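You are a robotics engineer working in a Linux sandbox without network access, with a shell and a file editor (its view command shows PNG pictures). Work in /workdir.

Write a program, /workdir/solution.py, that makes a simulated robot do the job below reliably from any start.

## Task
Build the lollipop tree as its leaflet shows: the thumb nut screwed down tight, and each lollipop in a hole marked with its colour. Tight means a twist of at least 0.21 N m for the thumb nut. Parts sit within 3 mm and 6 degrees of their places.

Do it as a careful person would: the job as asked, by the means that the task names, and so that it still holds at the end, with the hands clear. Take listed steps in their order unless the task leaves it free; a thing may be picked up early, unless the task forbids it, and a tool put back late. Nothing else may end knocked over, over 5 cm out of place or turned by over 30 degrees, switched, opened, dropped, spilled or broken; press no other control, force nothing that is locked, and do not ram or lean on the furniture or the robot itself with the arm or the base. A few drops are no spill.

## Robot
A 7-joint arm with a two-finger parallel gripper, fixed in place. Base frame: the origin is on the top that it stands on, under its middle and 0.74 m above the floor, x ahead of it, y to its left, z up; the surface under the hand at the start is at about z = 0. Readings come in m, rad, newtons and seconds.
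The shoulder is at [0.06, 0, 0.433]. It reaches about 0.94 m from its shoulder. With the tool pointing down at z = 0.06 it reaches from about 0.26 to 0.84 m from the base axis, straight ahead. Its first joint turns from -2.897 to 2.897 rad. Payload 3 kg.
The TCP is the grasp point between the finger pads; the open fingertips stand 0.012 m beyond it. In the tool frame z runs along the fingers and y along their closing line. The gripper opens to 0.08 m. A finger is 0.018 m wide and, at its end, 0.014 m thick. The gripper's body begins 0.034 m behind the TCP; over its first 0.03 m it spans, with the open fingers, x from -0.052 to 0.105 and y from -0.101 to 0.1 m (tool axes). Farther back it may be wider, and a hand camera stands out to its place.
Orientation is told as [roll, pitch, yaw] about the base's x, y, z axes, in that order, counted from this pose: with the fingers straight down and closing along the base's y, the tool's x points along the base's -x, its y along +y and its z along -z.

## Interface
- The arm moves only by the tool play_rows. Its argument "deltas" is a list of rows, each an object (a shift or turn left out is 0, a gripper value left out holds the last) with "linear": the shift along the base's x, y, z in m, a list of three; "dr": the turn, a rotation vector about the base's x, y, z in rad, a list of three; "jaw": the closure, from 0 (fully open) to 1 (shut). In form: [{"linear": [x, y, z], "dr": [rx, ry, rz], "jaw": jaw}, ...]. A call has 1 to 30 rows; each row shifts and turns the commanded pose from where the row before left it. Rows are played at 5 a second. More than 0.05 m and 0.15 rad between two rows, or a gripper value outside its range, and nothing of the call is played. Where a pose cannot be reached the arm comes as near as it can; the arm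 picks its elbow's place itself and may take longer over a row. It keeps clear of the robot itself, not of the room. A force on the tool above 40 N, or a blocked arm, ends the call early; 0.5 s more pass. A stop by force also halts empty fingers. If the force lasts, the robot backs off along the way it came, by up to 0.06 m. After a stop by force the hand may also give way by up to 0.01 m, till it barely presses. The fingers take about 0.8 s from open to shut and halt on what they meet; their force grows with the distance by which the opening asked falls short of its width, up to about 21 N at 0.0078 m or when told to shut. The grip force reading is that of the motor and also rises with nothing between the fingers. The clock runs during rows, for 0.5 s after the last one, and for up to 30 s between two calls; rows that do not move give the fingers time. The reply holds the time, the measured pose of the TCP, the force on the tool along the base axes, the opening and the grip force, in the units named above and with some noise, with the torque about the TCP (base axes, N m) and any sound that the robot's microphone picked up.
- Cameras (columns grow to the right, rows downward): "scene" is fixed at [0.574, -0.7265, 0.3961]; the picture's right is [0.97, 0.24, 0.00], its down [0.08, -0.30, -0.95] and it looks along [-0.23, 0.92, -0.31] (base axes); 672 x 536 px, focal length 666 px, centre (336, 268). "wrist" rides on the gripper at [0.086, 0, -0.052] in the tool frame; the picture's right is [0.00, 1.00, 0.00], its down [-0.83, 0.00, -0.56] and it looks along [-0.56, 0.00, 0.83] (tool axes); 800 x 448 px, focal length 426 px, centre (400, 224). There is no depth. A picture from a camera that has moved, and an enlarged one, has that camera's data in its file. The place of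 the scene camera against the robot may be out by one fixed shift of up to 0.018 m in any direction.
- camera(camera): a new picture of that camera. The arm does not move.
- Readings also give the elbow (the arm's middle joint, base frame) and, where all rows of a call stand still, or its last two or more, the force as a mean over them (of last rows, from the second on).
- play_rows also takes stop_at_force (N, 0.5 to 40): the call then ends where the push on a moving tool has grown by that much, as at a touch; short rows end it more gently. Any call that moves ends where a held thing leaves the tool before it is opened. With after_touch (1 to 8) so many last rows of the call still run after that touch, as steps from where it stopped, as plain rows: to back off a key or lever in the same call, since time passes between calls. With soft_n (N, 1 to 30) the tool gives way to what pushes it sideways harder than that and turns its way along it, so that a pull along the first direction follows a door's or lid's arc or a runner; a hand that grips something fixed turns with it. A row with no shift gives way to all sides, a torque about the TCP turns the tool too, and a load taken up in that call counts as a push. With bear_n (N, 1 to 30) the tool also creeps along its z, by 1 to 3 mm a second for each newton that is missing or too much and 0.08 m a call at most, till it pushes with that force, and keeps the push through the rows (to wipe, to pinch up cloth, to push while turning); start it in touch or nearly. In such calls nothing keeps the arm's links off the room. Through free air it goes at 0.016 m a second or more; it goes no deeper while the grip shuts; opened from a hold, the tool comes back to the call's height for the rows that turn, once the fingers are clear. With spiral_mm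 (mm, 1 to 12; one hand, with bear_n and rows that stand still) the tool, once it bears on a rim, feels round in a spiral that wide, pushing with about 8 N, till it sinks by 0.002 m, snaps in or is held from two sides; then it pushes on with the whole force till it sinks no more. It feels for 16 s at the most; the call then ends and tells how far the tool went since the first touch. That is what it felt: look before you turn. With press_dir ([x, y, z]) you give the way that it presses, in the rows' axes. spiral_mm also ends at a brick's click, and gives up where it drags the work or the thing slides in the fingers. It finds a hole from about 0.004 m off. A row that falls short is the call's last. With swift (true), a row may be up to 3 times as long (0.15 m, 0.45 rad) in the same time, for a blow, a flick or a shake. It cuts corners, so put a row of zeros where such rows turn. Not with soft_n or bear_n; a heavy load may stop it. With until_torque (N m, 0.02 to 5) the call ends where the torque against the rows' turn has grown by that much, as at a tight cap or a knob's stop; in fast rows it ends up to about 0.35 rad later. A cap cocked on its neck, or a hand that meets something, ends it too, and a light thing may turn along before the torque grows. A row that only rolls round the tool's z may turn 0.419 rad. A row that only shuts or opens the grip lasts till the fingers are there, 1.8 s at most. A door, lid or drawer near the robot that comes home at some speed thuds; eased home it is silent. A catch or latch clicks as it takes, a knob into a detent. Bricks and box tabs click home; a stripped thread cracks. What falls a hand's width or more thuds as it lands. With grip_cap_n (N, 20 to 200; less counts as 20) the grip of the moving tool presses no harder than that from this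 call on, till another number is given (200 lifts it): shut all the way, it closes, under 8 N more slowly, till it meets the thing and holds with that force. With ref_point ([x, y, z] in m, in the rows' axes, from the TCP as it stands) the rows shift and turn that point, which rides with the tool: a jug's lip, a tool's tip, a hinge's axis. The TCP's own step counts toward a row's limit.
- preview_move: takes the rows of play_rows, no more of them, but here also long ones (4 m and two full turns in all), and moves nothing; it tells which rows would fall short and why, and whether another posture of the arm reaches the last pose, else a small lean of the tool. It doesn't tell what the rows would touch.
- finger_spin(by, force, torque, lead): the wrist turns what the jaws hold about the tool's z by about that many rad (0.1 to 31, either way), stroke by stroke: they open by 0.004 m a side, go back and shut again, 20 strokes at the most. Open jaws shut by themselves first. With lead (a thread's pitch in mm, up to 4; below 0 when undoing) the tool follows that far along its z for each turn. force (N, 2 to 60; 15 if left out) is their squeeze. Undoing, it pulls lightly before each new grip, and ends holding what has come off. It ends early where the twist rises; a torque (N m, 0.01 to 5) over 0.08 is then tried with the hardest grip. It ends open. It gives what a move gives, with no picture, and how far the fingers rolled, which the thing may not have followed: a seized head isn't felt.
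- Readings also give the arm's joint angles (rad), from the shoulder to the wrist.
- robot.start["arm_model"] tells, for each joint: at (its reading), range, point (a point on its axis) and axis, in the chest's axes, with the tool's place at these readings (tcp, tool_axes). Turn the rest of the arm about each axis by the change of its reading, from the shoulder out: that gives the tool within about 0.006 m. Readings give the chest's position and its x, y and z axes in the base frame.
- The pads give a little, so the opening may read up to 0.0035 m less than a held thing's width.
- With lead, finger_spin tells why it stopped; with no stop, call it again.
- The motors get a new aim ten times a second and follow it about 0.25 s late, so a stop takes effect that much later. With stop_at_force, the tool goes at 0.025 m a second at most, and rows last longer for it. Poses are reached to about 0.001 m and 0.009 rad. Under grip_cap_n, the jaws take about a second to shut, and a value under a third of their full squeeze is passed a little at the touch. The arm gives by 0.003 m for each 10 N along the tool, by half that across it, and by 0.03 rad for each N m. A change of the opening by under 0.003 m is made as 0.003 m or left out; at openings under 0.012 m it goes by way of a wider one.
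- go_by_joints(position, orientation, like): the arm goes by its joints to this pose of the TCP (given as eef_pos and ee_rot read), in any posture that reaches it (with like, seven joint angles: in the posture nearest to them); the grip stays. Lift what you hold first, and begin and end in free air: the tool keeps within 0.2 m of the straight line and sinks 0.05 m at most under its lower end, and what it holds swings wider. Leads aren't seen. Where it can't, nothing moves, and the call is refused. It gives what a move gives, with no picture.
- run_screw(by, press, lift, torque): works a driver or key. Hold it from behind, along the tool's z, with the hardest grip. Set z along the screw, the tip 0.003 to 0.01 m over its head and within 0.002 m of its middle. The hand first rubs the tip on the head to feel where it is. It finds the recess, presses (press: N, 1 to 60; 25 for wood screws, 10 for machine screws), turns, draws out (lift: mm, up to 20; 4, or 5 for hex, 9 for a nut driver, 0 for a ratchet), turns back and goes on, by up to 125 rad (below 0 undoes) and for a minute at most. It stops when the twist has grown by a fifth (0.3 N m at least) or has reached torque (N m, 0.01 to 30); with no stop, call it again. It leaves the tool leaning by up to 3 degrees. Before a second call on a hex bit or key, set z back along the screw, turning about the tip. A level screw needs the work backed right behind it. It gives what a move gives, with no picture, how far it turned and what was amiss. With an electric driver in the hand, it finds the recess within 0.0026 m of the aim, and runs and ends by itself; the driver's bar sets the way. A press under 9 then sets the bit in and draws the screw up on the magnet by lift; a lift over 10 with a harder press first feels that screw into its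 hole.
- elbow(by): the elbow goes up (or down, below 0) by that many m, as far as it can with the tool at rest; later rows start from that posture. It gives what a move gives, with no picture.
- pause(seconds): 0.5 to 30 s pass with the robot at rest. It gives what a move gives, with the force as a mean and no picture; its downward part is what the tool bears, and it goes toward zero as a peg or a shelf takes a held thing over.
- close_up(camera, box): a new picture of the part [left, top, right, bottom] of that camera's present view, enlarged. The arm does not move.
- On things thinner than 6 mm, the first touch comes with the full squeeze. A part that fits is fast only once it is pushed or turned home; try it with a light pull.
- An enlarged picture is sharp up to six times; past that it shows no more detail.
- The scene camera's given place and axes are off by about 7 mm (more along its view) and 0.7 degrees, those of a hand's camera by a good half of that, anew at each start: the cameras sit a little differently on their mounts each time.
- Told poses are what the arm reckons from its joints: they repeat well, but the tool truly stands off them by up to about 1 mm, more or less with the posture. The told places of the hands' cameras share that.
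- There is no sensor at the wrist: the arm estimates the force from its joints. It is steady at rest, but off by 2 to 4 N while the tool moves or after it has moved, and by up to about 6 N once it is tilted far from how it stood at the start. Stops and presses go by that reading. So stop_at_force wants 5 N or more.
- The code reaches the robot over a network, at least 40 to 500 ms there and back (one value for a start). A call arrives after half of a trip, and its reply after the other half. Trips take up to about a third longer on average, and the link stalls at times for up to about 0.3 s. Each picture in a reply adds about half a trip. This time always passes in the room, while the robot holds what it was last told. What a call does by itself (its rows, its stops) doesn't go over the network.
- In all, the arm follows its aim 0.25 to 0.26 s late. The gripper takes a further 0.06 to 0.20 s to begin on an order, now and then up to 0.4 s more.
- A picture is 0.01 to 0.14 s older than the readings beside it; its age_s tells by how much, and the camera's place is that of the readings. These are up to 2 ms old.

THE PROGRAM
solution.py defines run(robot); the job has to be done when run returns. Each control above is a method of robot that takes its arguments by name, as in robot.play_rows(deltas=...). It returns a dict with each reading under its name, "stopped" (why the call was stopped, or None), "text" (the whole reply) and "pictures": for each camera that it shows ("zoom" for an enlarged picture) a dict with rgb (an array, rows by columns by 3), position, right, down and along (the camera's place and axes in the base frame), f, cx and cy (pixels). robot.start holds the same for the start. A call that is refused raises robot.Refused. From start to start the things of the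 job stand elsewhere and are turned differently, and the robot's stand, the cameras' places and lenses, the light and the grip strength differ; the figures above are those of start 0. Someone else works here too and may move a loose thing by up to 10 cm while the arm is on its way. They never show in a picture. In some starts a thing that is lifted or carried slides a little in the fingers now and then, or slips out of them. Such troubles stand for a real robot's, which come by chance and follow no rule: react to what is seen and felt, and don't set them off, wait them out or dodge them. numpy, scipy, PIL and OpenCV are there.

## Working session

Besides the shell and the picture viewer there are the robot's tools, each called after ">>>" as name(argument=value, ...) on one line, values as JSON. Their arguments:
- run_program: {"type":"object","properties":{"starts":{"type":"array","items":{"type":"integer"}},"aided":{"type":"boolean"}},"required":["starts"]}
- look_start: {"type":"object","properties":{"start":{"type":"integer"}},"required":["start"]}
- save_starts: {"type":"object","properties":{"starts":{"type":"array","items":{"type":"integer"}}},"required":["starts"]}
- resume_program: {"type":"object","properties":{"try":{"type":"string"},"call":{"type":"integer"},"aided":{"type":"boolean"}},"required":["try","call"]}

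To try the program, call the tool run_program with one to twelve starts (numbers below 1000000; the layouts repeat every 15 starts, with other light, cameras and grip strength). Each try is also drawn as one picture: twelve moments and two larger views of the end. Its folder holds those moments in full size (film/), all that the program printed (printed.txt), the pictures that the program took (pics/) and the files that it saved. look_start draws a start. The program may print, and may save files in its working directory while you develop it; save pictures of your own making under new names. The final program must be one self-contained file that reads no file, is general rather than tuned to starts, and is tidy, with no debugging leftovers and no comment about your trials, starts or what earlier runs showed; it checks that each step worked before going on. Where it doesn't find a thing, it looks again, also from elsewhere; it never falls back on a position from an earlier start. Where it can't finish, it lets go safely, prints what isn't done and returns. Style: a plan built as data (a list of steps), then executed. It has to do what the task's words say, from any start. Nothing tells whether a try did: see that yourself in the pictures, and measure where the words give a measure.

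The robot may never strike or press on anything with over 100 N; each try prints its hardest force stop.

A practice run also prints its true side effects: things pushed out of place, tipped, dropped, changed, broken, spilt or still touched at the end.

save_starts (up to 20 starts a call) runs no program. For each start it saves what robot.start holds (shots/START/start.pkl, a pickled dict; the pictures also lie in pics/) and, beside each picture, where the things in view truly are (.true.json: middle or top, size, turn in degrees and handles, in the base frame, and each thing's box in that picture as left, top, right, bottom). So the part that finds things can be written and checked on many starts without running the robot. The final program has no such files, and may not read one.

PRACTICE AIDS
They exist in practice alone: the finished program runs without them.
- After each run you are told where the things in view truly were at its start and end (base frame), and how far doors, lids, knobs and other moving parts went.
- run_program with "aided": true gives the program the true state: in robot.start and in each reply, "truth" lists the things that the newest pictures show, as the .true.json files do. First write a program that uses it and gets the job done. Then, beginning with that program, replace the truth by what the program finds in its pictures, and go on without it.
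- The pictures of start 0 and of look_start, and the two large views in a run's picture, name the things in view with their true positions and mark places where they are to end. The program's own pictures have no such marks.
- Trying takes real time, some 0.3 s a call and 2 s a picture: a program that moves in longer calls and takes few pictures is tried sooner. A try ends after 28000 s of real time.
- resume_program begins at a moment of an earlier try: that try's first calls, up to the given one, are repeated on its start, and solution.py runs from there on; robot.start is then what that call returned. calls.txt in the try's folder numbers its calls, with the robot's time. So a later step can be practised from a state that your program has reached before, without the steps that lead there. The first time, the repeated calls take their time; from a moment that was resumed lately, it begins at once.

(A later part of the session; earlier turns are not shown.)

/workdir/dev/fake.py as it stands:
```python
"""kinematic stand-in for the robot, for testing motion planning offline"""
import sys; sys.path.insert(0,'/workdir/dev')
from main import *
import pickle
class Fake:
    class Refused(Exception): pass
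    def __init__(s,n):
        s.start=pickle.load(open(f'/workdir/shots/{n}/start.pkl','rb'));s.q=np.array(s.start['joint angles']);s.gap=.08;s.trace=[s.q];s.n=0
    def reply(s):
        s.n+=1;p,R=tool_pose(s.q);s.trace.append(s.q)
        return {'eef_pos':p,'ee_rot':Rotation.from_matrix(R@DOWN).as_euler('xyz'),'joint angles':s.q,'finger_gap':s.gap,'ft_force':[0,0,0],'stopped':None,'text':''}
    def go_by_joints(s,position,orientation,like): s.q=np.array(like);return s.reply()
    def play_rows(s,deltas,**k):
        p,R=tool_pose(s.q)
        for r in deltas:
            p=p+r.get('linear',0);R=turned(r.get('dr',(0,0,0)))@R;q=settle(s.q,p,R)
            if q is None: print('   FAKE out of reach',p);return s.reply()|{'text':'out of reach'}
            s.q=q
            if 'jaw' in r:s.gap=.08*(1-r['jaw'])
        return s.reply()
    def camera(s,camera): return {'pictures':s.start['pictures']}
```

```bash
cd /workdir; cat src/h_*.py
```

```text
# ---------------------------------------------------------------- planning to take and to leave things

HANDY_COST, SPINNING_REACH = 3.5, 0.33


@dataclass(frozen=True)
class Holds:
    """Ways to hold a thing: its places and axes in the tool's frame, and how much each is disliked."""
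    places: np.ndarray
    axes: np.ndarray
    costs: np.ndarray
    width: float  # the opening that is read when it is held
    gaps: tuple  # openings for coming and going, the widest first

    def only(self, held):
        return replace(self, places=held.place[None], axes=held.axes[None], costs=np.zeros(1))


@dataclass
class Way:
    """Straight legs of the tool away from a pose, as the shifts to their corners, and the posture at their end."""
    shifts: np.ndarray
    q: np.ndarray


@dataclass(eq=False)
class Visit:
    """A pose in which the hand takes or leaves a thing, with its ways there when empty and when loaded."""
    thing: Thing
    holds: Holds
    place: np.ndarray
    axes: np.ndarray
    gap: float
    empty: Way
    loaded: Way
    cost: float

    @property
    def held(self):
        return self.thing.seen_from(self.place, self.axes)


def spins(degrees):
    return rad(np.arange(0, 360, degrees))


def first(found):
    return next(iter(found), None)


def tool_poses(places, axes, held_places, held_axes):
    """Where the tool is when a thing that it holds so stands so."""
    tools = axes @ np.swapaxes(held_axes, -1, -2)
    return places - (tools @ held_places[..., None])[..., 0], tools


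def upright_holds(height, pitches, width, gaps):
    """Holds on a standing thing's axis at a height, with the hand leaning by the pitches, the first one liked best."""
    axes = np.swapaxes(ry(rad(pitches)) @ DOWN, 1, 2)
    return Holds(-height * axes[..., 2], axes, 2 * np.abs(rad(pitches) - rad(pitches[0])), width, gaps)


def tier_holds(kind, pitches=(57, 50, 64, 72, 40, 30)):
    return upright_holds(kind.height - 0.012, pitches, 2 * kind.hub + 0.0005, (0.06, 0.05))


def nut_holds(pitches=(0,)):
    return upright_holds(0.016, pitches, 0.0305, (0.052, 0.044, 0.039))


def lying(colour, middle, way):
    """A lollipop that lies on the table with its stick pointing that way."""
    slope = np.arccos((STICK_RADIUS - HEAD_HEIGHT) / STICK_REACH)
    return Lollipop(colour, middle + HEAD_HEIGHT * UP - 0.034 * heading(way), rz(way) @ ry(slope))


def candidates(things, holds, turns):
    """Tool poses for every thing, hold and turn about the thing's axis, with the thing's and the hold's number."""
    t, h, turn = grid(np.arange(len(things)), np.arange(len(holds.costs)), turns)
    places, axes = (np.array([getattr(thing, key) for thing in things]) for key in ("place", "axes"))
    return *tool_poses(places[t], axes[t] @ rz(turn), holds.places[h], holds.axes[h]), t, h


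def lollipop_holds(pitches, skews, offsets, stations, width, gaps):
    """Holds by the stick's angles from the fingers, the grasped point's offset and its station along the stick."""
    pitch, skew, k, station = grid(rad(pitches), rad(skews), np.arange(len(offsets)), stations)
    axes, offset = ry(pitch) @ rx(skew), np.array(offsets)[k]
    costs = 1.5 * np.abs(skew) + (norm(offset * (1.5, 0, 1)) / 0.009) ** 2 + 10 * (station - stations[0])
    holds = Holds(offset - station[:, None] * axes[..., 2], axes, costs, width, gaps)
    shape = Lollipop("", np.zeros(3), np.eye(3)).shape()
    hands = tool_poses(np.zeros(3), np.eye(3), holds.places, axes)
    free = (hand_clearance(shape, *hands, width + 0.003) > -0.001) & (hand_clearance(shape, *hands, gaps[-1]) > 0.0005)
    heights = hand_height(*candidates([lying("", np.zeros(3), 0.0)], holds, spins(15))[:2], gaps[-1])
    free &= heights.reshape(len(costs), -1).max(1) > -0.006
    return Holds(holds.places[free], axes[free], costs[free], width, gaps)


POST_HOLDS = upright_holds(0.128, (0, 15, 30), POST_SIDE, (0.04,))
HEAD_OFFSETS = (0, 0, 0), (0, 0, 0.003), (-0.003, 0, 0.005), (0, 0, 0.007)
HEAD_GRIP = 0.0256, (0.042, 0.036, 0.032)
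PLAIN_HOLDS = lollipop_holds([39, 29, 49], [0], HEAD_OFFSETS[2:3], [0.0], *HEAD_GRIP)
PLANTING_HOLDS = lollipop_holds(np.arange(24, 57, 5.0), np.arange(-24, 25, 12), HEAD_OFFSETS, [0.0], *HEAD_GRIP)
SHIFTING_HOLDS = (
    lollipop_holds(np.arange(-165, 180, 15), np.arange(-45, 46, 15), HEAD_OFFSETS[1:], [0.0], *HEAD_GRIP),
    lollipop_holds(np.arange(-165, 180, 15), [-75, -65, -55, -45, 45, 55, 65, 75],
                   [(x, 0, z) for x in (-0.0055, -0.003, 0, 0.003, 0.0055) for z in (0.005, 0.0075, 0.009)],
                   [0.0], *HEAD_GRIP),
    lollipop_holds(np.r_[-150:-29:15, 30:151:15], [0], [(0, 0, z) for z in (0.003, 0.006, 0.0075, 0.009)],
                   [0.04, 0.05, 0.06, 0.068], 0.003, (0.022, 0.013)),
)


def fitting_holds(camera, thing):
    """The holds with which a thing is built in; of a lollipop the camera has to see the whole stick."""
    if not isinstance(thing, Lollipop):
        return tier_holds(thing.kind) if isinstance(thing, Tier) else nut_holds()
    border = camera.border(PLANTING_HOLDS.places + STICK_REACH * PLANTING_HOLDS.axes[..., 2])
    costs = PLANTING_HOLDS.costs + np.where(border > 25, np.maximum(0, 1 - border / 80) ** 2, np.inf)
    return replace(PLANTING_HOLDS, costs=costs)


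def shifting_holds(thing):
    """The families of holds with which a thing can be moved over the table."""
    if isinstance(thing, Lollipop):
        return SHIFTING_HOLDS
    return [tier_holds(thing.kind, (30, 0, 15, 45, 60, 72)) if isinstance(thing, Tier)
            else nut_holds((0, 15, 30, 45, -15, -30))]


def rate_poses(room, places, axes, costs, gap, least, near=None, most=2000):
    """The costs of tool poses with tightness and awkwardness added (infinite: impossible), and their postures."""
    height, postures = hand_height(places, axes, gap), np.zeros((len(places), 7))
    costs = costs + np.where(height > 0.0003, 0.6 * np.maximum(0, 1 - height / 0.003) ** 2, np.inf)
    k = np.flatnonzero(np.isfinite(costs))
    if len(k):
        middle = places[k].mean(0)
        gaps = hand_clearance((room + OWN_BODY).around(middle, 0.21 + norm(places[k] - middle).max()),
                              places[k], axes[k], gap)
        costs[k] += np.where(gaps > least, 2 * np.maximum(0, 1 - gaps / 0.012) ** 2, np.inf)
    order = np.argsort(costs)[:np.isfinite(costs).sum()]
    costs[order[most:]] = np.inf
    for k in np.array_split(order[:most], len(order[:most]) // 400 + 1):
        postures[k], effort = best_postures(room, places[k], axes[k], near)
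        costs[k] += effort
    return costs, postures


def likeness(places, axes, place, turn):
    """1 for tool poses that are the same as the given one, falling to 0 as they differ."""
    return np.exp(-(norm(places - place) / 0.03) ** 2 - 2 * (3 - (axes * turn).sum((1, 2))))


def legs_away(axes, loaded, rise):
    """Ways out from a pose, the plainest first."""
    back = -axes[:, 2]
    backing = [[0.07 * back], [0.07 * back, 0.07 * UP], [0.03 * back, 0.1 * UP], [0.13 * back]]
    rising = [[0.08 * UP], [0.15 * UP]]
    aside = [[length * heading(bearing(back) + turn), *then] for length in (0.05, 0.12)
             for turn in rad([0, 45, -45, 90, -90, 135, -135, 180]) for then in ([0.1 * UP], [])]
    if rise:
        return [[rise * UP] + legs for legs in [[], [0.04 * UP]] + backing + rising + aside]
    return ((rising + backing if loaded else backing + rising)
            + [[start] + legs for legs in aside for start in (0.032 * UP, 0.008 * UP, 0.035 * back)])


def find_way(room, q, gap, load=None, rise=0.0):
    """A way out from a posture on which nothing gets tighter than it is there."""
    place, axes = tool_pose(q)
    near = (room + OWN_BODY).around(place, 0.45)

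    def gaps_at(shifts):
        poses = place + shifts, np.broadcast_to(axes, (len(shifts), 3, 3))
        found = np.minimum(hand_clearance(near, *poses, gap), 4 * hand_height(*poses, gap))
        return np.column_stack([found] + ([] if load is None else [load_clearance(near, *poses, load)]))

    needed = np.minimum(gaps_at(np.zeros((1, 3))), 0.005) - 0.001
    if rise:
        needed[:, 1:][needed[:, 1:] < 0] = -1  # what is threaded on or stuck in something
    for legs in legs_away(axes, load is not None, rise):
        corners = np.cumsum([np.zeros(3)] + legs, 0)
        between = np.vstack([np.linspace(a, b, int(norm(b - a) / 0.007) + 2) for a, b in zip(corners, corners[1:])])
        if gaps_at(corners[-1:]).min() > 0.016 and all((gaps_at(part) > needed).all() for part in (between[2::5], between)):
            path = track(q, place + corners[1:], axes)
            if (path is not None and np.min(arm_clearance(room, path)) > 0
                    and joint_room(path).min() > min(joint_room(q), 0.07) - 0.008):
                return Way(corners, path[-1])
    return None


def visits(bench, room, things, holds, turns, dislike=None, least=0.0015, rise=0.0):
    """Visits at which the hand holds one of the things where it stands or is to stand, the best first."""
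    places, axes, t, h = candidates(things, holds, turns)
    costs = holds.costs[h] + (0 if dislike is None else dislike(places, axes, t))
    for setback in bench.setbacks:
        costs = costs + 3 * likeness(places, axes, setback.place, setback.axes) + (norm(places - setback.place) < 0.02)
    costs, postures = rate_poses(room, places, axes, costs, holds.gaps[-1], least, bench.arm.q, most=600)
    for _ in range(10):
        k = costs.argmin()
        if np.isinf(costs[k]):
            return
        thing, pose = things[t[k]], (places[k:k + 1], axes[k:k + 1])
        rooms = [min(hand_clearance(room + OWN_BODY, *pose, gap)[0], 4 * hand_height(*pose, gap)[0], 0.004)
                 for gap in holds.gaps]
        gap = holds.gaps[np.argmax(np.array(rooms) > rooms[-1] - 0.0004)]
        load = thing.seen_from(places[k], axes[k]).shape().balls
        loaded = find_way(room, postures[k], holds.width, load, rise)
        empty = loaded and find_way(room + thing.shape(), postures[k], gap)
        if empty:
            yield Visit(thing, holds, places[k], axes[k], gap, empty, loaded, costs[k])
        costs += 2 * likeness(places, axes, places[k], axes[k])
        costs[k] = np.inf


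def tiers_on(foot):
    return [Tier(name, at_height(foot.place, kind.seat), foot.axes) for name, kind in TIERS.items()]


def grown_tree(foot):
    """The room that the tree will take when it is finished."""
    return sum((tier.shape() for tier in tiers_on(foot)),
               Shape(drums=[foot.drum(0.088, 0.06, 0.134), foot.drum(0.052, 0.1, 0.194)]))


def drawing_out(bench, thing):
    """How far a thing has to go straight up before it is free."""
    if isinstance(thing, Lollipop):
        return 0.045 * (thing.stick[2] < -0.95)
    return (STUD_TOP + 0.03 - thing.place[2]) * (thing.place[2] > 0.03 and bench.on_post(thing))


def picks(bench, room, thing, holds, least=0.0015, dislike=None):
    return visits(bench, room, [thing], holds, spins(10), dislike, least, drawing_out(bench, thing))


def fittings(bench, room, targets, holds, turns, dislike=None):
    return visits(bench, room, targets, holds, turns, dislike, 0.001, drawing_out(bench, targets[0]))


def fit_for(room, target, holds, turns):
    """The holds, each with the cost added of bringing the thing to its target with it."""
    places, axes, _, h = candidates([target], holds, turns)
    costs = rate_poses(room, places, axes, holds.costs[h], holds.gaps[-1], 0.003)[0]
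    return replace(holds, costs=costs.reshape(len(holds.costs), -1).min(1))


def resting_places(bench, thing):
    """Poses for the thing on free parts of the table from which it is easy to take again, and their costs."""
    place, yaw = bench.leaflet
    tall = sum(map(grown_tree, bench.named("foot")), leaflet_shape(place, yaw) + STAND)
    room = sum(map(grown_tree, bench.named("foot")), bench.room(thing))
    spots = np.column_stack(grid(np.arange(-0.42, 0.46, 0.025), np.arange(-0.46, -0.07, 0.025), [0]))
    spots = place + spots @ rz(yaw).T
    free = (room + STAND).distance(spots + HEAD_HEIGHT * UP) - thing.radius
    costs = (np.where(free > 0.005, 4 * np.maximum(0, 1 - free / 0.09) ** 2, np.inf) + 4 * np.abs(norm(spots) - 0.52)
             + 6 * np.maximum(0, 1 - tall.solid_distance(spots + 0.07 * UP) / 0.2) ** 2 + norm(spots - bench.arm.place))
    things, prices = [], []
    for _ in range(6):
        spot = spots[costs.argmin()]
        if isinstance(thing, Lollipop):
            things += [lying(thing.name, spot, way) for way in spins(30)]
        else:
            things += [replace(thing, place=spot, axes=np.eye(3))]
        prices += [costs.min()] * (len(things) - len(prices))
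        costs[norm(spots - spot) < 0.1] = np.inf
    holds = PLAIN_HOLDS if isinstance(thing, Lollipop) else fitting_holds(bench.camera, thing)
    places, axes, _, _ = candidates(things, holds, [np.pi] if isinstance(thing, Lollipop) else spins(30))
    retaking = rate_poses(room, places, axes, 0.0, holds.gaps[0], 0.008)[0].reshape(len(things), -1)
    return things, prices + np.minimum(np.sort(retaking)[:, 1], 6)


def layings(bench, held, holds, places=None):
    """Visits at which the held thing can be put down; a lollipop may be let go a little above the table."""
    things, costs = places or resting_places(bench, held)
    lifts = (0.001, 0.004, 0.008) if isinstance(held, Lollipop) else (0.0,)
    costs = (costs[:, None] + 150 * np.array(lifts)).ravel()
    return visits(bench, bench.room(), [thing.shifted(lift * UP) for thing in things for lift in lifts], holds.only(held),
                  spins(15), lambda places, axes, t: costs[t], least=0.005)


def standing_in(bench, colour):
    """A lollipop as it is to stand in each free hole of the colour, those nearest the robot first."""
    holes = [tier.holes()[k][1] for (tier, k), taken in zip(bench.holes(colour), bench.planted(colour)) if not taken]
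    return [standing(colour, hole) for hole in sorted(holes, key=norm)]


def plantings(bench, targets, holds):
    """Visits at which a lollipop is planted, liked less for a later target and where the tree hides the stick."""
    room = bench.room()

    def dislike(places, axes, t):
        eyes = places + axes @ bench.camera.seat + 0.025 * UP
        tips = np.array([target.tip + 0.025 * UP for target in targets])[t]
        lines = np.concatenate([np.linspace(tips + rise * UP, eyes, 12) for rise in (0.0, 0.015, 0.03)])
        return 2.0 * t + 2.5 * (room.around(targets[0].place, 0.35).distance(lines).min(0) < 0.004)

    return fittings(bench, room, targets, holds, spins(7.5), dislike)


def cheapest(found):
    return min(filter(None, found), key=lambda visit: visit.cost, default=None)


def pick_for_planting(bench, colour):
    """The best visit to a loose lollipop that gives a hold with which it can go into a hole, or None."""
    for target in standing_in(bench, colour):
        holds = fit_for(bench.room(), target, fitting_holds(bench.camera, target), spins(15))
        spare = holds.costs.min()
        offers = [pick for lollipop in bench.loose(colour)
                  for pick in islice(picks(bench, bench.room(lollipop), lollipop, holds), 3) if pick.cost < spare + 4.5]
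        for pick in sorted(offers, key=lambda pick: pick.cost):
            if first(plantings(bench, [target], holds.only(pick.held))):
                return pick
    return None


def pick_for_post(bench, thing, target, turns, dislike=None):
    """A visit to a tier or the nut that gives a hold with which it can go on the post, or None."""
    room, holds = bench.room(thing), fitting_holds(bench.camera, thing)
    return first(pick for pick in picks(bench, room, thing, fit_for(room, target, holds, spins(15)), dislike=dislike)
                 if first(fittings(bench, room, [target], holds.only(pick.held), turns)))


def pick_for_shifting(bench, thing, room, least):
    """A visit to the thing that gives a hold with which it can be laid down in a better place, or None."""
    found = [pick for holds in shifting_holds(thing) for pick in islice(picks(bench, room, thing, holds, least), 5)]
    places = resting_places(bench, thing) if found else None
    return first(pick for pick in sorted(found, key=lambda pick: pick.cost)
                 if first(layings(bench, pick.held, pick.holds, places)))


def crowding(bench):
    """The parts so near the foot that the tree would keep the hand from them."""
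    foot = bench.find("foot")
    parts = bench.loose(*LOLLIPOP_COLOURS) + bench.named("nut") + bench.named("small tier")
    room = bench.room(*parts, *bench.named("large tier")) + grown_tree(foot)
    return [part for part in parts if norm((part.place - foot.place)[:2]) < 0.22
            and not first(picks(bench, room, part, fitting_holds(bench.camera, part), 0.003))]


def site_cost(bench, foot):
    """How hard the hardest step of building on this foot would be; near the shoulder the nut is hard to spin."""
    tiers, worst = tiers_on(foot), HANDY_COST + (SPINNING_REACH - norm((foot.place - SHOULDER)[:2])) / 0.005
    room = sum((part.shape() for part in (foot, *tiers)), leaflet_shape(*bench.leaflet))
    for colour in LOLLIPOP_COLOURS:
        for hole in sorted((hole for tier in tiers for mark, hole in tier.holes() if mark == colour), key=norm):
            lollipop = standing(colour, hole)
            visit = first(fittings(bench, room, [lollipop], PLAIN_HOLDS, spins(15)))
            worst, room = max(worst, visit.cost if visit else 20.0), room + lollipop.shape()
    return worst


def better_site(bench):
    """The foot slid clear of the robot's stand and the leaflet, if some hole is hard to reach where it is."""
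    foot = bench.find("foot")
    now = site_cost(bench, foot)
    if now < HANDY_COST:
        return None
    reach, way = grid(np.arange(0, 0.15, 0.02), spins(15))
    paths = np.linspace(foot.place, foot.place + reach[:, None] * heading(way), 12)
    gaps = bench.room(foot).distance(paths + HEAD_HEIGHT * UP).min(0)
    from_stand, from_leaflet = (shape.solid_distance(paths[-1] + 0.08 * UP) for shape in (STAND, leaflet_shape(*bench.leaflet)))
    cramped = np.maximum(0, 0.3 - from_stand) ** 2 + 2 * np.maximum(0, 0.21 - from_leaflet) ** 2 + 0.05 * reach ** 2
    spot = paths[-1, np.where(gaps > min(gaps[0] - 0.001, FOOT_RADIUS + 0.008), cramped, np.inf).argmin()]
    costs = {Foot("foot", spot, rz(foot.yaw + turn)): abs(turn) for turn in rad([0, 15, -15, 30, -30, 45])}
    costs = {site: cost + site_cost(bench, site) for site, cost in costs.items()}
    return min(costs, key=costs.get) if min(costs.values()) < now - 1 else None
```

```bash
cd /workdir; cat src/i_*.py src/j_*.py
```

```text
# ---------------------------------------------------------------- taking and leaving things

EMPTY_GAP = 0.0012


def need(visit, what):
    if visit is None:
        raise NoWay(f"there is no way to {what}")
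    return visit


@contextmanager
def trying(bench, visit):
    """Notes the visit as a setback if it ends in trouble, so that another one is chosen next time."""
    try:
        yield
    except Trouble:
        bench.setbacks.append(visit)
        raise


def come_in(bench, way, place, axes, short=0.0):
    """Feels its way in from the end of a way to a pose, or to a little short of it."""
    arm, bench.way_out = bench.arm, place + way.shifts
    goal = place + short * unit(way.shifts[1])
    for _ in range(2):
        corners = bench.way_out[1:1 + present_leg(bench)][::-1]
        if not arm.move(np.vstack([corners, goal]), axes, stop_at_force=8) or norm(arm.place - goal) < 0.003:
            return
    raise Trouble("the hand met something on its way in")


def present_leg(bench):
    away, lengths = norm(bench.way_out - bench.arm.place), norm(np.diff(bench.way_out, axis=0))
    return int(np.argmin(away[:-1] + away[1:] - lengths))


def withdraw(bench, **options):
    if bench.way_out is not None:
        if bench.arm.move(bench.way_out[1 + present_leg(bench):], step=0.02, **options):
            raise Trouble("the hand was stopped on its way out")
        bench.way_out = None


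def approach(bench, visit):
    """Brings the open fingers round a thing after a last look at it, and returns the thing as seen."""
    bench.arm.grip(visit.gap)
    bench.travel(visit.empty.q)
    seen = bench.look_again(visit.thing, bench.picture())
    come_in(bench, visit.empty, *tool_poses(seen.place, seen.axes, visit.held.place, visit.held.axes))
    return seen


def take(bench, visit):
    with trying(bench, visit):
        arm, seen = bench.arm, approach(bench, visit)
        arm.grip(0)
        if arm.gap < EMPTY_GAP or abs(arm.gap - visit.holds.width) > 0.004:
            arm.grip(visit.gap)
            raise Trouble(f"the fingers did not get the {seen.title}")
        held = seen.seen_from(arm.place, arm.axes)
        bench.held, bench.holds = held.shifted((visit.held.place - held.place) * (0, 1, 0)), visit.holds
        bench.things.remove(visit.thing)
        bench.way_out = arm.aim[0] + visit.loaded.shifts
        withdraw(bench, **({"stop_at_force": 10} if isinstance(seen, (Tier, Nut)) and bench.on_post(seen) else {}))
        check_hold(bench)


def check_hold(bench):
    if bench.arm.gap < max(EMPTY_GAP, bench.holds.width - 0.005):
        raise Trouble(f"the {bench.held.title} slipped in the fingers")


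def travel_to(bench, offers, what):
    """Carries the held thing to the start of the way in of the first visit that it can get to, and returns that."""
    for visit in islice(offers, 4):
        with suppress(NoWay):
            bench.travel(visit.loaded.q)
            return visit
    raise NoWay(f"there is no way to {what}")


def carry(bench, offers):
    visit = travel_to(bench, offers, f"fit the {bench.held.title}")
    check_hold(bench)
    bench.held = visit.held
    return visit


def press_down(bench, place, step, force):
    """Goes down to a little below the place or to a touch, and tells how far above the place the tool stopped."""
    arm = bench.arm
    arm.move(at_height(arm.aim[0], place[2] - 0.006), step=step, stop_at_force=force)
    check_hold(bench)
    return arm.place[2] - place[2]


def let_go(bench, visit, thing):
    bench.arm.grip(visit.gap)
    bench.held = None
    bench.things.append(thing)
    bench.way_out = bench.arm.aim[0] + visit.empty.shifts
    withdraw(bench)


def put_down(bench):
    """Puts the held thing on a free part of the table, and returns it."""
    visit = travel_to(bench, layings(bench, bench.held, bench.holds), f"put the {bench.held.title} down")
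    with suppress(Trouble):
        come_in(bench, visit.loaded, visit.place, visit.axes)
    thing = visit.thing
    if isinstance(thing, Lollipop):
        thing = replace(thing, place=at_height(thing.place, HEAD_HEIGHT))
    let_go(bench, visit, thing)
    return thing


def shift(bench, visit):
    """Moves a thing to where it is easy to take."""
    take(bench, visit)
    thing = put_down(bench)
    seen = bench.look_again(thing, bench.picture(), reaches=WIDE)
    thing.place, thing.axes = seen.place, seen.axes


def pick_of_neighbour(bench, things):
    """A visit by which a lollipop that keeps the hand from one of the things can be shifted, or None."""
    loose = bench.loose(*LOLLIPOP_COLOURS)
    for thing in things:
        visit = pick_for_shifting(bench, thing, bench.room(thing, *loose), 0.001)
        if visit:
            places = visit.place + np.vstack([np.linspace(0, way.shifts[1], 6) for way in (visit.empty, visit.loaded)])
            poses, load = (places, np.broadcast_to(visit.axes, (12, 3, 3))), visit.held.shape().balls
            gaps = {other: min(hand_clearance(other.shape(), *poses, visit.gap).min(),
                               (other.shape().distance(carried(*poses, load[:, :3])) - load[:, 3]).min())
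                    for other in loose if other is not thing}
            for other in sorted((other for other in gaps if gaps[other] < 0.02), key=gaps.get):
                pick = pick_for_shifting(bench, other, bench.room(other), 0.0005)
                if pick:
                    return pick
    return None


def make_room_for(bench, things):
    """Shifts one of the things, or a lollipop that is in their way, to where it is easy to take."""
    def pick_of_one(least, *ignored):
        return cheapest(pick_for_shifting(bench, thing, bench.room(thing, *ignored), least) for thing in things)

    shift(bench, need(pick_of_one(0.0015) or pick_of_neighbour(bench, things) or pick_of_one(-0.0005)
                      or pick_of_one(-0.0005, *bench.loose(*LOLLIPOP_COLOURS)), f"take the {things[0].title}"))


def empty_hand(bench):
    """Backs the hand out and puts down what it holds; what sticks on the post is let go there."""
    arm = bench.arm
    if bench.held is not None and bench.on_post(bench.held.moved(arm.place, arm.axes)):
        try:
            withdraw(bench, stop_at_force=10)
        except Trouble:
            arm.grip(bench.holds.gaps[-1])
            bench.held = None
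    with suppress(Trouble):
        withdraw(bench)
    bench.way_out = None
    if bench.held is not None and arm.gap > EMPTY_GAP and not isinstance(bench.held, Foot):
        with suppress(NoWay):
            put_down(bench)
    abandon(bench)


def take_stock(bench):
    """Gets the hand clear and empty, and looks at everything."""
    arm = bench.arm
    empty_hand(bench)
    for rise in (0.16, 0.1, 0.05) if arm.place[2] < 0.2 else ():
        path = track(arm.q, [arm.place + rise * UP], arm.axes)
        gaps = None if path is None else clearance(bench.room(), path, arm.gap)
        if path is not None and gaps.min() > min(gaps[0], 0.01) - 0.001:
            arm.move(arm.aim[0] + rise * UP)
            break
    bench.survey()
    bench.known, bench.checked, bench.post_measured = True, True, False


def abandon(bench):
    """Sets down what is still in the hand, straight below, and lifts the hand clear."""
    arm, held, bench.held = bench.arm, bench.held, None
    if held is not None and arm.gap > EMPTY_GAP:
        arm.move(at_height(arm.aim[0], 0.0), stop_at_force=6)
        arm.grip(bench.holds.gaps[0])
        arm.move(arm.aim[0] + 0.15 * UP)


# ---------------------------------------------------------------- the steps

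TIGHT_TWIST, STROKE = 0.3, 2.6
HOLE_CAPTURE = 0.0013  # how far off a hole's middle a tip still slips in


def measure_post(bench):
    """Looks down on the post for its exact place and the heading of its flats."""
    foot = bench.find("foot")
    distance, azimuth, tilt, roll = grid([0.15, 0.19, 0.25], spins(45), rad([0, 6, 12]), spins(20))
    distance, azimuth, tilt, roll = (a[(tilt > 0) | (azimuth == 0)] for a in (distance, azimuth, tilt, roll))
    view = bench.look_at(foot.place + POST_SHOULDER * UP, distance, azimuth, tilt, roll, 8 * distance + 8 * tilt)
    seen = bench.look_again(foot, view, reaches=WIDE)
    post = find_post(bench.zoom(view, seen.world(circle(0.016, POST_SHOULDER))), seen)
    foot.place, foot.axes, bench.post_measured = post.place, post.axes, True


def slide_foot(bench, site):
    """Moves the foot by its post, just clear of the table."""
    arm, foot, lift = bench.arm, bench.find("foot"), 0.008 * UP
    room = bench.room(foot)
    for visit in visits(bench, room, [foot], POST_HOLDS, spins(90)):
        place, axes = tool_poses(site.place, site.axes, visit.held.place, visit.held.axes)
        above = settle(visit.empty.q, place + visit.empty.shifts[-1], axes)
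        path = None if above is None else track(above, [place], axes)
        if path is not None and clearance(room, path, visit.gap).min() > 0.01:
            take(bench, replace(visit, loaded=replace(visit.loaded, shifts=np.array([0 * lift, lift]))))
            arm.move(place + lift, axes, step=0.012)
            arm.move(arm.aim[0] - 1.2 * lift, stop_at_force=8)
            foot, bench.post_measured = bench.held.moved(arm.place, arm.axes), False
            return let_go(bench, visit, Foot("foot", at_height(foot.place, 0), rz(foot.yaw)))
    raise NoWay("there is no way to slide the foot")


def clear_site(bench):
    """Shifts a part from beside the foot, as long as there is one that the tree would keep the hand from."""
    parts = crowding(bench)
    if parts:
        return make_room_for(bench, parts)
    bench.cleared_at = bench.find("foot").place


def place_foot(bench):
    """Slides the foot to where the hand can reach all the holes, unless it stands so."""
    measure_post(bench)
    site = better_site(bench)
    if site:
        return slide_foot(bench, site)
    bench.handy_at = bench.find("foot").place


def foot_stayed(bench, place):
    """Whether the foot still stands at the place, or has been built on."""
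    built_on = bench.nut_tight or any(map(bench.on_post, bench.named("large tier")))
    return built_on or (place is not None and any(norm(foot.place - place) < 0.01 for foot in bench.named("foot")))


def measure_held_tier(bench):
    view = bench.picture()
    tier = fit(bench.held.moved(*view.hand), [view], ANYHOW, WIDE, (0.002, 0.04))
    if not confirmed(tier, [view]):
        raise Trouble(f"the {tier.name} is askew in the fingers")
    bench.held = fit(tier.taken_as(WholeTier), [view], ANYHOW, FINE, (0.001, 0.02)).taken_as(Tier).seen_from(*view.hand)


def feel_for_post(bench):
    bench.arm.play([{}] * 5, bear_n=10, spiral_mm=4, press_dir=[0, 0, -1])


def lower_tier(bench, visit, seat):
    """Threads the held tier on the post and lowers it to its seat."""
    measure_held_tier(bench)
    place, axes = tool_poses(seat.place, seat.axes, bench.held.place, bench.held.axes)
    come_in(bench, visit.loaded, place, axes, short=STUD_TOP + 0.006 - seat.place[2])
    for attempt in range(4):
        above = press_down(bench, place, 0.004, 10)
        if above < 0.003:
            break
        if attempt % 2:
            feel_for_post(bench)
    if abs(above) > 0.004:
        raise Trouble(f"the {seat.name} did not slide down to its seat")


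def mount_tier(bench, name):
    if not bench.post_measured and not bench.mounted("large tier") and not bench.on_post(bench.find(name)):
        measure_post(bench)
    tier, foot = bench.find(name), bench.find("foot")
    seat = Tier(name, at_height(foot.place, tier.kind.seat), foot.axes)
    pick = pick_for_post(bench, tier, seat, spins(90),
                         lambda places, axes, _: 0.6 * np.abs(wrap(bearing(axes[..., 2]) - tier.yaw, np.pi / 2)))
    if pick is None:
        return make_room_for(bench, [tier])
    take(bench, pick)
    with trying(bench, pick):
        measure_held_tier(bench)
        visit = carry(bench, fittings(bench, bench.room(), [seat], bench.holds.only(bench.held), spins(90)))
        with trying(bench, visit):
            lower_tier(bench, visit, seat)
    let_go(bench, visit, seat)
    bench.follow_tree(seat, bench.picture())


def wound_wrist(places, axes, _):
    """How much a hand that points down is disliked for a last joint that is far from the middle of its range."""
    wrist = bearing(places - SHOULDER) - bearing(-axes[..., 0])
    return 3 * np.maximum(0, np.abs(wrap(wrist - (JOINT_LOW[6] + JOINT_HIGH[6]) / 2)) - 0.6)


def set_nut_on_stud(bench, pick, seat):
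    take(bench, pick)
    visit = carry(bench, fittings(bench, bench.room(), [seat], bench.holds.only(bench.held), spins(10), wound_wrist))
    axis = bench.follow_tree(bench.find("small tier"), bench.picture()).place
    place, axes = tool_poses(at_height(axis, NUT_SEAT), seat.axes, bench.held.place, bench.held.axes)
    come_in(bench, visit.loaded, place, axes, short=STUD_TOP + 0.006 - NUT_SEAT)
    if press_down(bench, place, 0.002, 6) > 0.011:
        feel_for_post(bench)
    if not 0.002 < bench.arm.place[2] - place[2] < 0.012:
        raise Trouble("the nut did not settle on the stud")
    bench.held = None
    bench.things.append(replace(seat, place=at_height(axis, NUT_SEAT)))


def spin_nut(bench):
    """Turns the nut between the fingers, in strokes about the hand's present pose, and tells whether it came tight."""
    arm, gap = bench.arm, nut_holds().gaps[1]
    wound_back, stops = rz(STROKE / 2) @ arm.aim[1], []
    while len(stops) < 8 and not any("torque" in stop for stop in stops):
        arm.move(arm.aim[0], wound_back)
        try:
            reply = arm.call("finger_spin", by=6 * STROKE, force=15, torque=TIGHT_TWIST, lead=THREAD_PITCH_MM)
        finally:
            arm.aim = arm.place, arm.axes
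            arm.grip(gap)
        stops.append(reply["stopped"] or "")
    bench.way_out = arm.place + np.array([0 * UP, 0.06 * UP])
    withdraw(bench)
    return "torque" in stops[-1]


def screw_nut(bench):
    nut = bench.find("nut")
    seat = Nut("nut", at_height(bench.find("foot").place, NUT_SEAT), np.eye(3))
    if bench.on_post(nut):
        approach(bench, need(first(picks(bench, bench.room(nut), nut, nut_holds(), dislike=wound_wrist)), "reach the nut"))
    elif pick := pick_for_post(bench, nut, seat, spins(10)):
        set_nut_on_stud(bench, pick, seat)
    else:
        return make_room_for(bench, [nut])
    twisted = spin_nut(bench)
    view = bench.picture()
    for name in TIERS:
        bench.follow_tree(bench.find(name), view)
    nut = bench.find("nut")
    nut.place = at_height(nut.place, NUT_SEAT)
    if not twisted or abs(bench.look_again(nut, view, (2,), WIDE).place[2] - NUT_SEAT) > 0.003:
        raise Trouble("the nut did not come tight in its seat")
    bench.nut_tight = True


def hover_over_hole(bench, colour):
    """Holds the lollipop upright with its tip just over a free hole, and returns the visit and a picture from there."""
    for _ in range(3):
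        withdraw(bench)
        visit = carry(bench, plantings(bench, standing_in(bench, colour), bench.holds.only(bench.held)))
        with trying(bench, visit):
            views = [bench.picture()]
            come_in(bench, visit.loaded, visit.place, visit.axes, short=HOLE_DEPTH + 0.01)
        views.append(bench.picture())
        bench.held = find_held_lollipop(views, visit.held)
        if norm(bench.held.stick - visit.held.stick) < 0.06 and norm(bench.held.place - visit.held.place) < 0.003:
            break
    return visit, views[-1]


def put_tip_in(bench, hole):
    """Lowers the stick into the hole and tells whether it went in; after a miss, tries the likeliest spot that is left."""
    arm = bench.arm

    def tip():
        return bench.held.moved(arm.place, arm.axes).tip

    along, across = grid(np.arange(-0.008, 0.0081, 0.0004), np.arange(-0.004, 0.0041, 0.0004))
    sight = arm.axes @ (bench.held.tip - bench.camera.seat)
    spots = hole + np.column_stack([along, across, 0 * along]) @ rz(bearing(sight)).T
    odds = (1 + (along / 0.003) ** 2 + (across / 0.0014) ** 2) ** -2
    caught = np.exp(-(norm(spots[:, None] - spots) / HOLE_CAPTURE) ** 4)
    for _ in range(10):
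        spot = spots[(caught @ odds).argmax()]
        for height in (0.007, 0.005, 0.0035):
            if arm.move(arm.aim[0] + spot + height * UP - tip(), step=0.004):
                return False
            if norm((spot - tip())[:2]) < 0.0005:
                break
        if press_down(bench, arm.place + (hole - tip() - HOLE_DEPTH)[2] * UP, 0.0015, 10) < HOLE_DEPTH / 2:
            return True
        odds = odds * (1 - 0.85 * caught[norm(spots - tip()).argmin()])
        arm.move(arm.aim[0] + 0.008 * UP)
    return False


def stand_in_hole(bench, colour):
    """Puts the held lollipop into a free hole of its colour, and returns the visit and the hole."""
    for _ in range(2):
        visit, view = hover_over_hole(bench, colour)
        tier, k = min(bench.holes(colour), key=lambda hole: norm(hole[0].holes()[hole[1]][1] - visit.thing.tip))
        hole = bench.follow_tree(tier, view).holes()[k][1]
        if put_tip_in(bench, hole):
            return visit, hole
        bench.setbacks.append(visit)
    raise Trouble(f"the {bench.held.title} did not find its hole")


def plant_lollipop(bench, colour):
    if not bench.loose(colour) or not standing_in(bench, colour):
        raise Trouble(f"no {colour} lollipop or no hole for it was found")
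    pick = pick_for_planting(bench, colour)
    if pick is None:
        return make_room_for(bench, bench.loose(colour))
    take(bench, pick)
    with trying(bench, pick):
        bench.held = find_held_lollipop([bench.picture()], bench.held)
        visit, hole = stand_in_hole(bench, colour)
    lollipop = standing(colour, hole)
    let_go(bench, visit, lollipop)
    bench.look_again(lollipop.taken_as(WrappedHead), bench.picture(), FREE, WIDE)


def planted_enough(bench, colour, count):
    return sum(map(bool, bench.planted(colour))) >= count


# ---------------------------------------------------------------- the plan

@dataclass(frozen=True)
class Step:
    goal: str
    act: Callable
    done: Callable
    vital: bool = True  # whether the later steps depend on it
    patience: int = 18  # each try uses up one, and a trouble two more


PLAN = [
    Step("the parts found", take_stock, lambda bench: bench.known, patience=60),
    Step("room round the foot", clear_site, lambda bench: foot_stayed(bench, bench.cleared_at), vital=False),
    Step("the foot within reach", place_foot, lambda bench: foot_stayed(bench, bench.handy_at), vital=False, patience=9),
    *(Step(f"the {name} on the post", partial(mount_tier, name=name), partial(Bench.mounted, name=name))
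      for name in TIERS),
    Step("the thumb nut tight", screw_nut, lambda bench: bench.nut_tight),
    *(Step(f"{colour} lollipop {count} in its hole", partial(plant_lollipop, colour=colour),
           partial(planted_enough, colour=colour, count=count), vital=False)
      for colour in LOLLIPOP_COLOURS for count in (1, 2, 3, 4)),
    Step("the tree looked over", take_stock, lambda bench: bench.checked),
]


def next_step(bench, spent):
    """The first step that is not done and is still worth a try, or None."""
    for step in PLAN:
        if not step.done(bench):
            if spent[step] < step.patience:
                return step
            if step.vital:
                return None
    return None


def run(robot):
    bench, spent = Bench(robot), Counter()
    while step := next_step(bench, spent):
        spent[step] += 1
        bench.checked = False
        try:
            step.act(bench)
        except Trouble as trouble:
            print(f"{step.goal}: {trouble}; looking again")
            spent[step] += 2
            bench.known = False
    with suppress(Trouble):
        abandon(bench)
    undone = [step.goal for step in PLAN if not step.done(bench)]
    print("Not done: " + "; ".join(undone) if undone else "The tree is built.")
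```

```bash
cd /workdir/dev; ls; cat trace_.py; cat ev.sh at.sh sub.py; cat off.py
```

```text
__pycache__
at.sh
bench0.pkl
bench1.pkl
bench10.pkl
bench11.pkl
bench12.pkl
bench13.pkl
bench14.pkl
bench2.pkl
bench3.pkl
bench4.pkl
bench5.pkl
bench6.pkl
bench7.pkl
bench8.pkl
bench9.pkl
build.sh
col.py
dbg.py
ev.sh
fake.py
feas.py
feas2.py
g1.py
g2.py
h.py
held.py
kin.py
kin0.py
m1.py
m2.py
m3.py
m4.py
m5.py
m_scene0.png
m_scene1.png
m_scene2.png
m_wrist0.png
m_wrist1.png
m_wrist2.png
main.py
maps.png
maps.py
mont.py
off.py
ov.py
own.py
pr.sh
sc0.npy
sim.py
sub.py
t.png
t2.png
t3.png
tile.py
tips.py
trace_.py
vis.py
why.py
world0.pkl
world1.pkl
world10.pkl
world11.pkl
world12.pkl
world13.pkl
world14.pkl
world2.pkl
world3.pkl
world4.pkl
world5.pkl
world6.pkl
world7.pkl
world8.pkl
world9.pkl
wrapper.py
"""development wrapper: logs calls, prints steps, compares with the truth when aided"""
import sys,time,pickle,traceback,copy; sys.path.insert(0,'/workdir/dev')
import main as M
from main import *
np.set_printoptions(precision=4,suppress=True,linewidth=220)
def desc(v):
    h=v.held;return '%s %s c%.1f gap%d a%d f%d off%s legs%d/%d'%(v.thing.name,v.thing.place,v.cost,v.gap*1e3,np.degrees(np.arctan2(h.axes[0,2],h.axes[2,2])),np.degrees(np.arcsin(h.axes[1,2])),(h.place*1e3).round().astype(int),len(v.empty.shifts)-1,len(v.loaded.shifts)-1)
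class Spy:
    def __init__(s,robot,limit):
        s.robot=robot;s.start=robot.start;s.Refused=robot.Refused;s.log=[('start',{},robot.start)];s.n=0;s.limit=limit;s.states=[]
    def __getattr__(s,n):
        def f(**k):
            s.n+=1
            if s.n>s.limit: raise KeyboardInterrupt('call limit')
            try: r=getattr(s.robot,n)(**k)
            except s.Refused as e:
                print('   #',s.n,n,'REFUSED',e);s.log.append((n,k,str(e)));raise
            s.log.append((n,k,r))
            if 'eef_pos' in r:
                o={a:b for a,b in k.items() if a not in('deltas','like','position','orientation')}
                if 'deltas' in k:o['rows']=len(k['deltas']);o.update({'jaw':round(d['jaw'],2) for d in k['deltas'] if 'jaw' in d})
                extra=[l for l in r['text'].split('\n') if not l.startswith(('chest','elbow','joint','clock','eef_pos','ee_rot','ft_force','moment','finger_gap','grip_force','stops so far','mean force'))]
                print('   #',s.n,n,o,'t%.0f'%r['clock'],np.array(r['eef_pos']),'F',np.round(r['ft_force'],1),'g',r['finger_gap'],' | '.join(extra))
            else: print('   #',s.n,n)
            return r
        return f
def show(x):
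    if isinstance(x,Visit): return desc(x)
    if isinstance(x,Lollipop): return '%s %s>%s'%(x.name,x.place,x.stick.round(3))
    if isinstance(x,Thing): return '%s %s yaw%.1f tilt%.1f'%(x.name,x.place,np.degrees(x.yaw),np.degrees(np.arccos(min(1,x.axes[2,2]))))
    if isinstance(x,(str,float,np.floating,bool)): return str(x if not isinstance(x,(float,np.floating)) else round(float(x),4))
    if isinstance(x,np.ndarray) and x.size<8: return str(x)
    return ''
def hook(owner,name,spy,state=False):
    f=getattr(owner,name)
    def w(*a,**k):
        if state and spy.bench is not None:
            b=spy.bench;spy.states.append((spy.n,name,pickle.dumps({key:val for key,val in vars(b).items() if key!='arm'}|{'aim':b.arm.aim,'level':b.arm.level})))
        print('>',name,'@%d'%spy.n,*filter(None,map(show,(*a,*k.values()))));t0=time.process_time()
        r=f(*a,**k);dt=time.process_time()-t0
        if show(r) or dt>3: print('<',name,show(r),'%.1fs'%dt)
        if name=='find_held_lollipop': print('  votes',np.round(M.DEBUG[-2:],2))
        if name=='survey':
            for t in a[0].things: print('     ',show(t))
        return r
    setattr(owner,name,w)
NAMES='approach take carry press_down let_go put_down shift slide_foot make_room_for better_site measure_post find_post measure_held_tier feel_for_post put_tip_in spin_nut find_held_lollipop pick_for_planting abandon'.split()
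def run(robot,limit=1500,resume=None):
    spy=Spy(robot,limit);spy.bench=None
    for n in NAMES:
        if hasattr(M,n): hook(M,n,spy)
    for n in ('survey','look_again','follow_tree'): hook(Bench,n,spy)
    def stepper(step):
        def act(b):
            spy.states.append((spy.n,step.goal,pickle.dumps({key:val for key,val in vars(b).items() if key!='arm'}|{'aim':b.arm.aim,'level':b.arm.level})))
            print('=====',step.goal,'@%d'%spy.n);return step.act(b)
        return replace(step,act=act)
    M.PLAN[:]=[stepper(s) for s in M.PLAN]
    init=Bench.__init__
    def init2(b,r):
        spy.bench=b
        if resume is None: return init(b,r)
        import glob
        st=[x for x in pickle.load(open(glob.glob('/workdir/runs/'+resume[0])[0]+'/states.pkl','rb')) if x[0]==resume[1]][-1]
        d=pickle.loads(st[2]);b.arm=Arm(r);b.arm.set_level(d.pop('level'));b.arm.aim=d.pop('aim');vars(b).update(d);spy.n=resume[1]
    Bench.__init__=init2
    try: M.run(spy)
    except BaseException: traceback.print_exc(file=sys.stdout)
    finally:
        pickle.dump(spy.log,open('log.pkl','wb'));pickle.dump(spy.states,open('states.pkl','wb'))
#!/bin/bash
# events of a run
for d in /workdir/runs/$1*; do echo "## $(basename $d): $(grep -c '^   #' $d/printed.txt) calls, $(grep -c '^> shift @' $d/printed.txt) shifts, $(grep -c '^> survey' $d/printed.txt) surveys, $(grep '^< press_down' $d/printed.txt | awk '$3>0.0075' | wc -l) misses"
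awk '/^   # /{n=$2} /looking again|^Not done|^The tree|Error|Traceback|KeyboardInt/{print "   @" n, $0}' $d/printed.txt | cut -c1-200; done
#!/bin/bash
# lines of a run between two calls
awk -v a=$2 -v b=$3 '/^   # /{n=$2} n>=a && n<=b' /workdir/runs/$1/printed.txt | sed -e 's/; the commanded pose now.*//' -e "s/'stop_at_force'/saf/" -e 's/play_rows//' -e 's/the force on the tool changed by as much as was asked/touch/' | cut -c1-${4:-170}
def sub(p,old,new):
    p='/workdir/'+p;s=open(p).read();assert s.count(old)==1,(p,old,s.count(old));open(p,'w').write(s.replace(old,new))
def between(p,a,b,new):
    p='/workdir/'+p;s=open(p).read();i=s.index(a);j=s.index(b,i);open(p,'w').write(s[:i]+new+s[j:])
import sys; sys.path.insert(0,'/workdir/dev')
from main import *
import pickle,glob,time
np.set_printoptions(precision=4,suppress=True,linewidth=200)
def load_views(run,cam=None):
    L=pickle.load(open(glob.glob(f'/workdir/runs/{run}')[0]+'/log.pkl','rb'));V=[];P=[]
    for i,e in enumerate(L):
        n,k,r=e[:3]
        if not isinstance(r,dict):continue
        if 'eef_pos' in r: st=r
        elif len(e)>3: st=e[3]
        for c,p in (r.get('pictures') or {}).items():
            if c=='wrist' or (c=='zoom' and k.get('camera')=='wrist'):
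                hand=np.array(st['eef_pos']),Rotation.from_euler('xyz',st['ee_rot']).as_matrix()@DOWN
                cam=cam or Camera(p,*hand)
                v=View(cam,p,hand,st['finger_gap']);v.kind=c;v.truth=r.get('truth');v.n=i;v.q=np.array(st['joint angles']);V.append(v);P.append(p)
    cam.balance_on(V[1:6])
    return cam,V
def draw(v,pts,col=(255,0,255),im=None,r=1):
    im=v.rgb[:,:,::-1].copy() if im is None else im
    for p in v.project(np.reshape(pts,(-1,3))):
        if abs(p).max()<5000: cv2.circle(im,(int(p[0]*16-8),int(p[1]*16-8)),r*16,col,-1,cv2.LINE_AA,4)
    return im
def sheet(ims,cols,out='/workdir/dev/t.png',scale=1):
    ims=[cv2.resize(i,None,fx=scale,fy=scale,interpolation=cv2.INTER_AREA) for i in ims]
    ims+= [ims[0]*0]*(-len(ims)%cols)
    cv2.imwrite(out,np.vstack([np.hstack(ims[i:i+cols]) for i in range(0,len(ims),cols)]))
def survey(s): return load_views(f'01[12]_start{s}')
def truths(V):
    T={}
    for v in V:
        for t in v.truth or []: T[(t['name'],tuple(t['centre']))]=t
    return list(T.values())
```

```bash
cd /workdir/dev; cat sim.py; ls ../runs/021_start30; ls ../runs/021_start30/pics | head
```

```text
"""runs the real steps against a kinematic fake with perfect perception"""
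import sys; sys.path.insert(0,'/workdir/dev')
import main as M
from main import *
import pickle,time
from fake import Fake
np.set_printoptions(precision=2,suppress=True,linewidth=220)
def desc(v):
    h=v.held;return '%s %s c%.1f gap%d a%d f%d off%s legs%d/%d'%(v.thing.name,v.thing.place,v.cost,v.gap*1e3,np.degrees(np.arctan2(h.axes[0,2],h.axes[2,2])),np.degrees(np.arcsin(h.axes[1,2])),(h.place*1e3).round().astype(int),len(v.empty.shifts)-1,len(v.loaded.shifts)-1)
class V:
    def __init__(s,b): s.hand=b.arm.place,b.arm.axes;s.eye=b.arm.place+b.arm.axes@b.camera.seat
class Stop(Exception): pass
def scatter(b,seed,count=6):
    """moves some loose things by up to 10 cm"""
    rng=np.random.default_rng(seed);loose=[t for t in b.things if not isinstance(t,Block) and t.place[2]<.02]
    for k in rng.permutation(len(loose))[:count]:
        t=loose[k];room=b.room(t)+STAND
        for _ in range(50):
            m=replace(t,place=t.place+rng.uniform(.03,.1)*heading(rng.uniform(0,7)),axes=rz(rng.normal(0,.5))@t.axes);B=m.shape().balls
            if (room.distance(B[:,:3])-B[:,3]).min()>.003 and room.distance(m.place+.01*UP)>getattr(m,'radius')*isinstance(m,(Tier,Foot)) and STAND.solid_distance(at_height(m.place,.08))>.03+.08*isinstance(m,(Tier,Foot)) and norm(m.place)<.85 and ((m.place-b.leaflet[0])@rz(b.leaflet[1]))[1]<.1:
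                t.place,t.axes=m.place,m.axes;break
def simulate(s,verbose):
    R=Fake(s%15);b=Bench(R);b.camera,b.leaflet,b.things=pickle.load(open(f'/workdir/dev/bench{s%15}.pkl','rb'));b.surveys=1
    for t in b.things:
        if isinstance(t,Lollipop): t.axes=t.pointing(t.stick).axes
    if s>=15: scatter(b,s)
    st=dict(w=0,shift=0,surv=-2,high=0,worst=0,slide=0,noway=0)
    def survey(self):
        st['surv']+=1
        if st['surv']>7: raise Stop
    Bench.survey=survey;Bench.picture=lambda self:V(self);Bench.look_again=lambda self,t,*a,**k:t
    M.find_held_lollipop=lambda v,h:h;M.measure_held_tier=lambda b:None;M.measure_post=lambda b:None
    def grip(self,gap): self.gap=R.gap=gap or st['w']
    Arm.grip=grip
    def press(b,place,*a):
        z=place[2]+(0.008 if b.held.name=='nut' else 0);b.arm.move(at_height(b.arm.aim[0],z));return z-place[2]
    M.press_down=press
    def spin(**k): r=R.reply();r['stopped']='torque';return r
    R.finger_spin=spin
    def take(b,v):
        st['w']=v.holds.width
        if verbose>1 or (verbose and v.cost>5): print('  ',s,'take',desc(v),flush=True)
        return ORIG['take'](b,v)
    def shift(b,v):
        st['shift']+=1
        if verbose: print('  ',s,'shift',desc(v),flush=True)
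        return ORIG['shift'](b,v)
    def carry(b,o):
        n=len(R.trace);v=ORIG['carry'](b,o);z=tool_pose(np.array(R.trace[n-1:]))[0][:,2].max();st['high']+=z>.35;st['worst']=max(st['worst'],v.cost)
        if verbose>1 or (verbose and v.cost>5): print('  ',s,'carry',desc(v),'z %.2f'%z,flush=True)
        return v
    def slide_foot(b,site):
        f=b.find('foot');st['slide']+=1
        if verbose: print('  ',s,'slide',f.place,site.place,'%.1f -> %.1f'%(site_cost(b,f),site_cost(b,site)))
        return ORIG['slide_foot'](b,site)
    def find_route(*a):
        r=ORIG['find_route'](*a)
        if r is None: st['noway']+=1;pickle.dump(a,open(f'/tmp/route{s}.pkl','wb'))
        return r
    M.take,M.shift,M.carry,M.slide_foot,M.find_route=take,shift,carry,slide_foot,find_route
    Bench.__new__=lambda cls,r:b;init=Bench.__init__;Bench.__init__=lambda *a:None
    t0=time.time()
    try: M.run(R)
    except Stop: pass
    Bench.__init__=init;Bench.__new__=lambda cls,*a:object.__new__(cls)
    undone=[x.goal for x in PLAN[1:-1] if not x.done(b)]
    if undone: pickle.dump((b.things,b.arm.q,b.setbacks),open(f'/tmp/fail{s}.pkl','wb'))
    st.pop('w');print(s,'BAD '+undone[0] if undone else 'ok',' '.join('%s %.3g'%x for x in st.items()),'calls',R.n,'%.0fs'%(time.time()-t0),flush=True)
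    return b
ORIG={n:getattr(M,n) for n in ('take','shift','carry','slide_foot','find_route')}
if __name__=='__main__':
    for s in map(int,sys.argv[2:]): simulate(s,int(sys.argv[1]))
calls.txt
film
film.png
log.pkl
pics
printed.txt
solution.py
states.pkl
000_scene.json
000_scene.png
000_wrist.json
000_wrist.png
006_wrist.json
006_wrist.png
008_wrist.json
008_wrist.png
011_wrist.json
011_wrist.png
```

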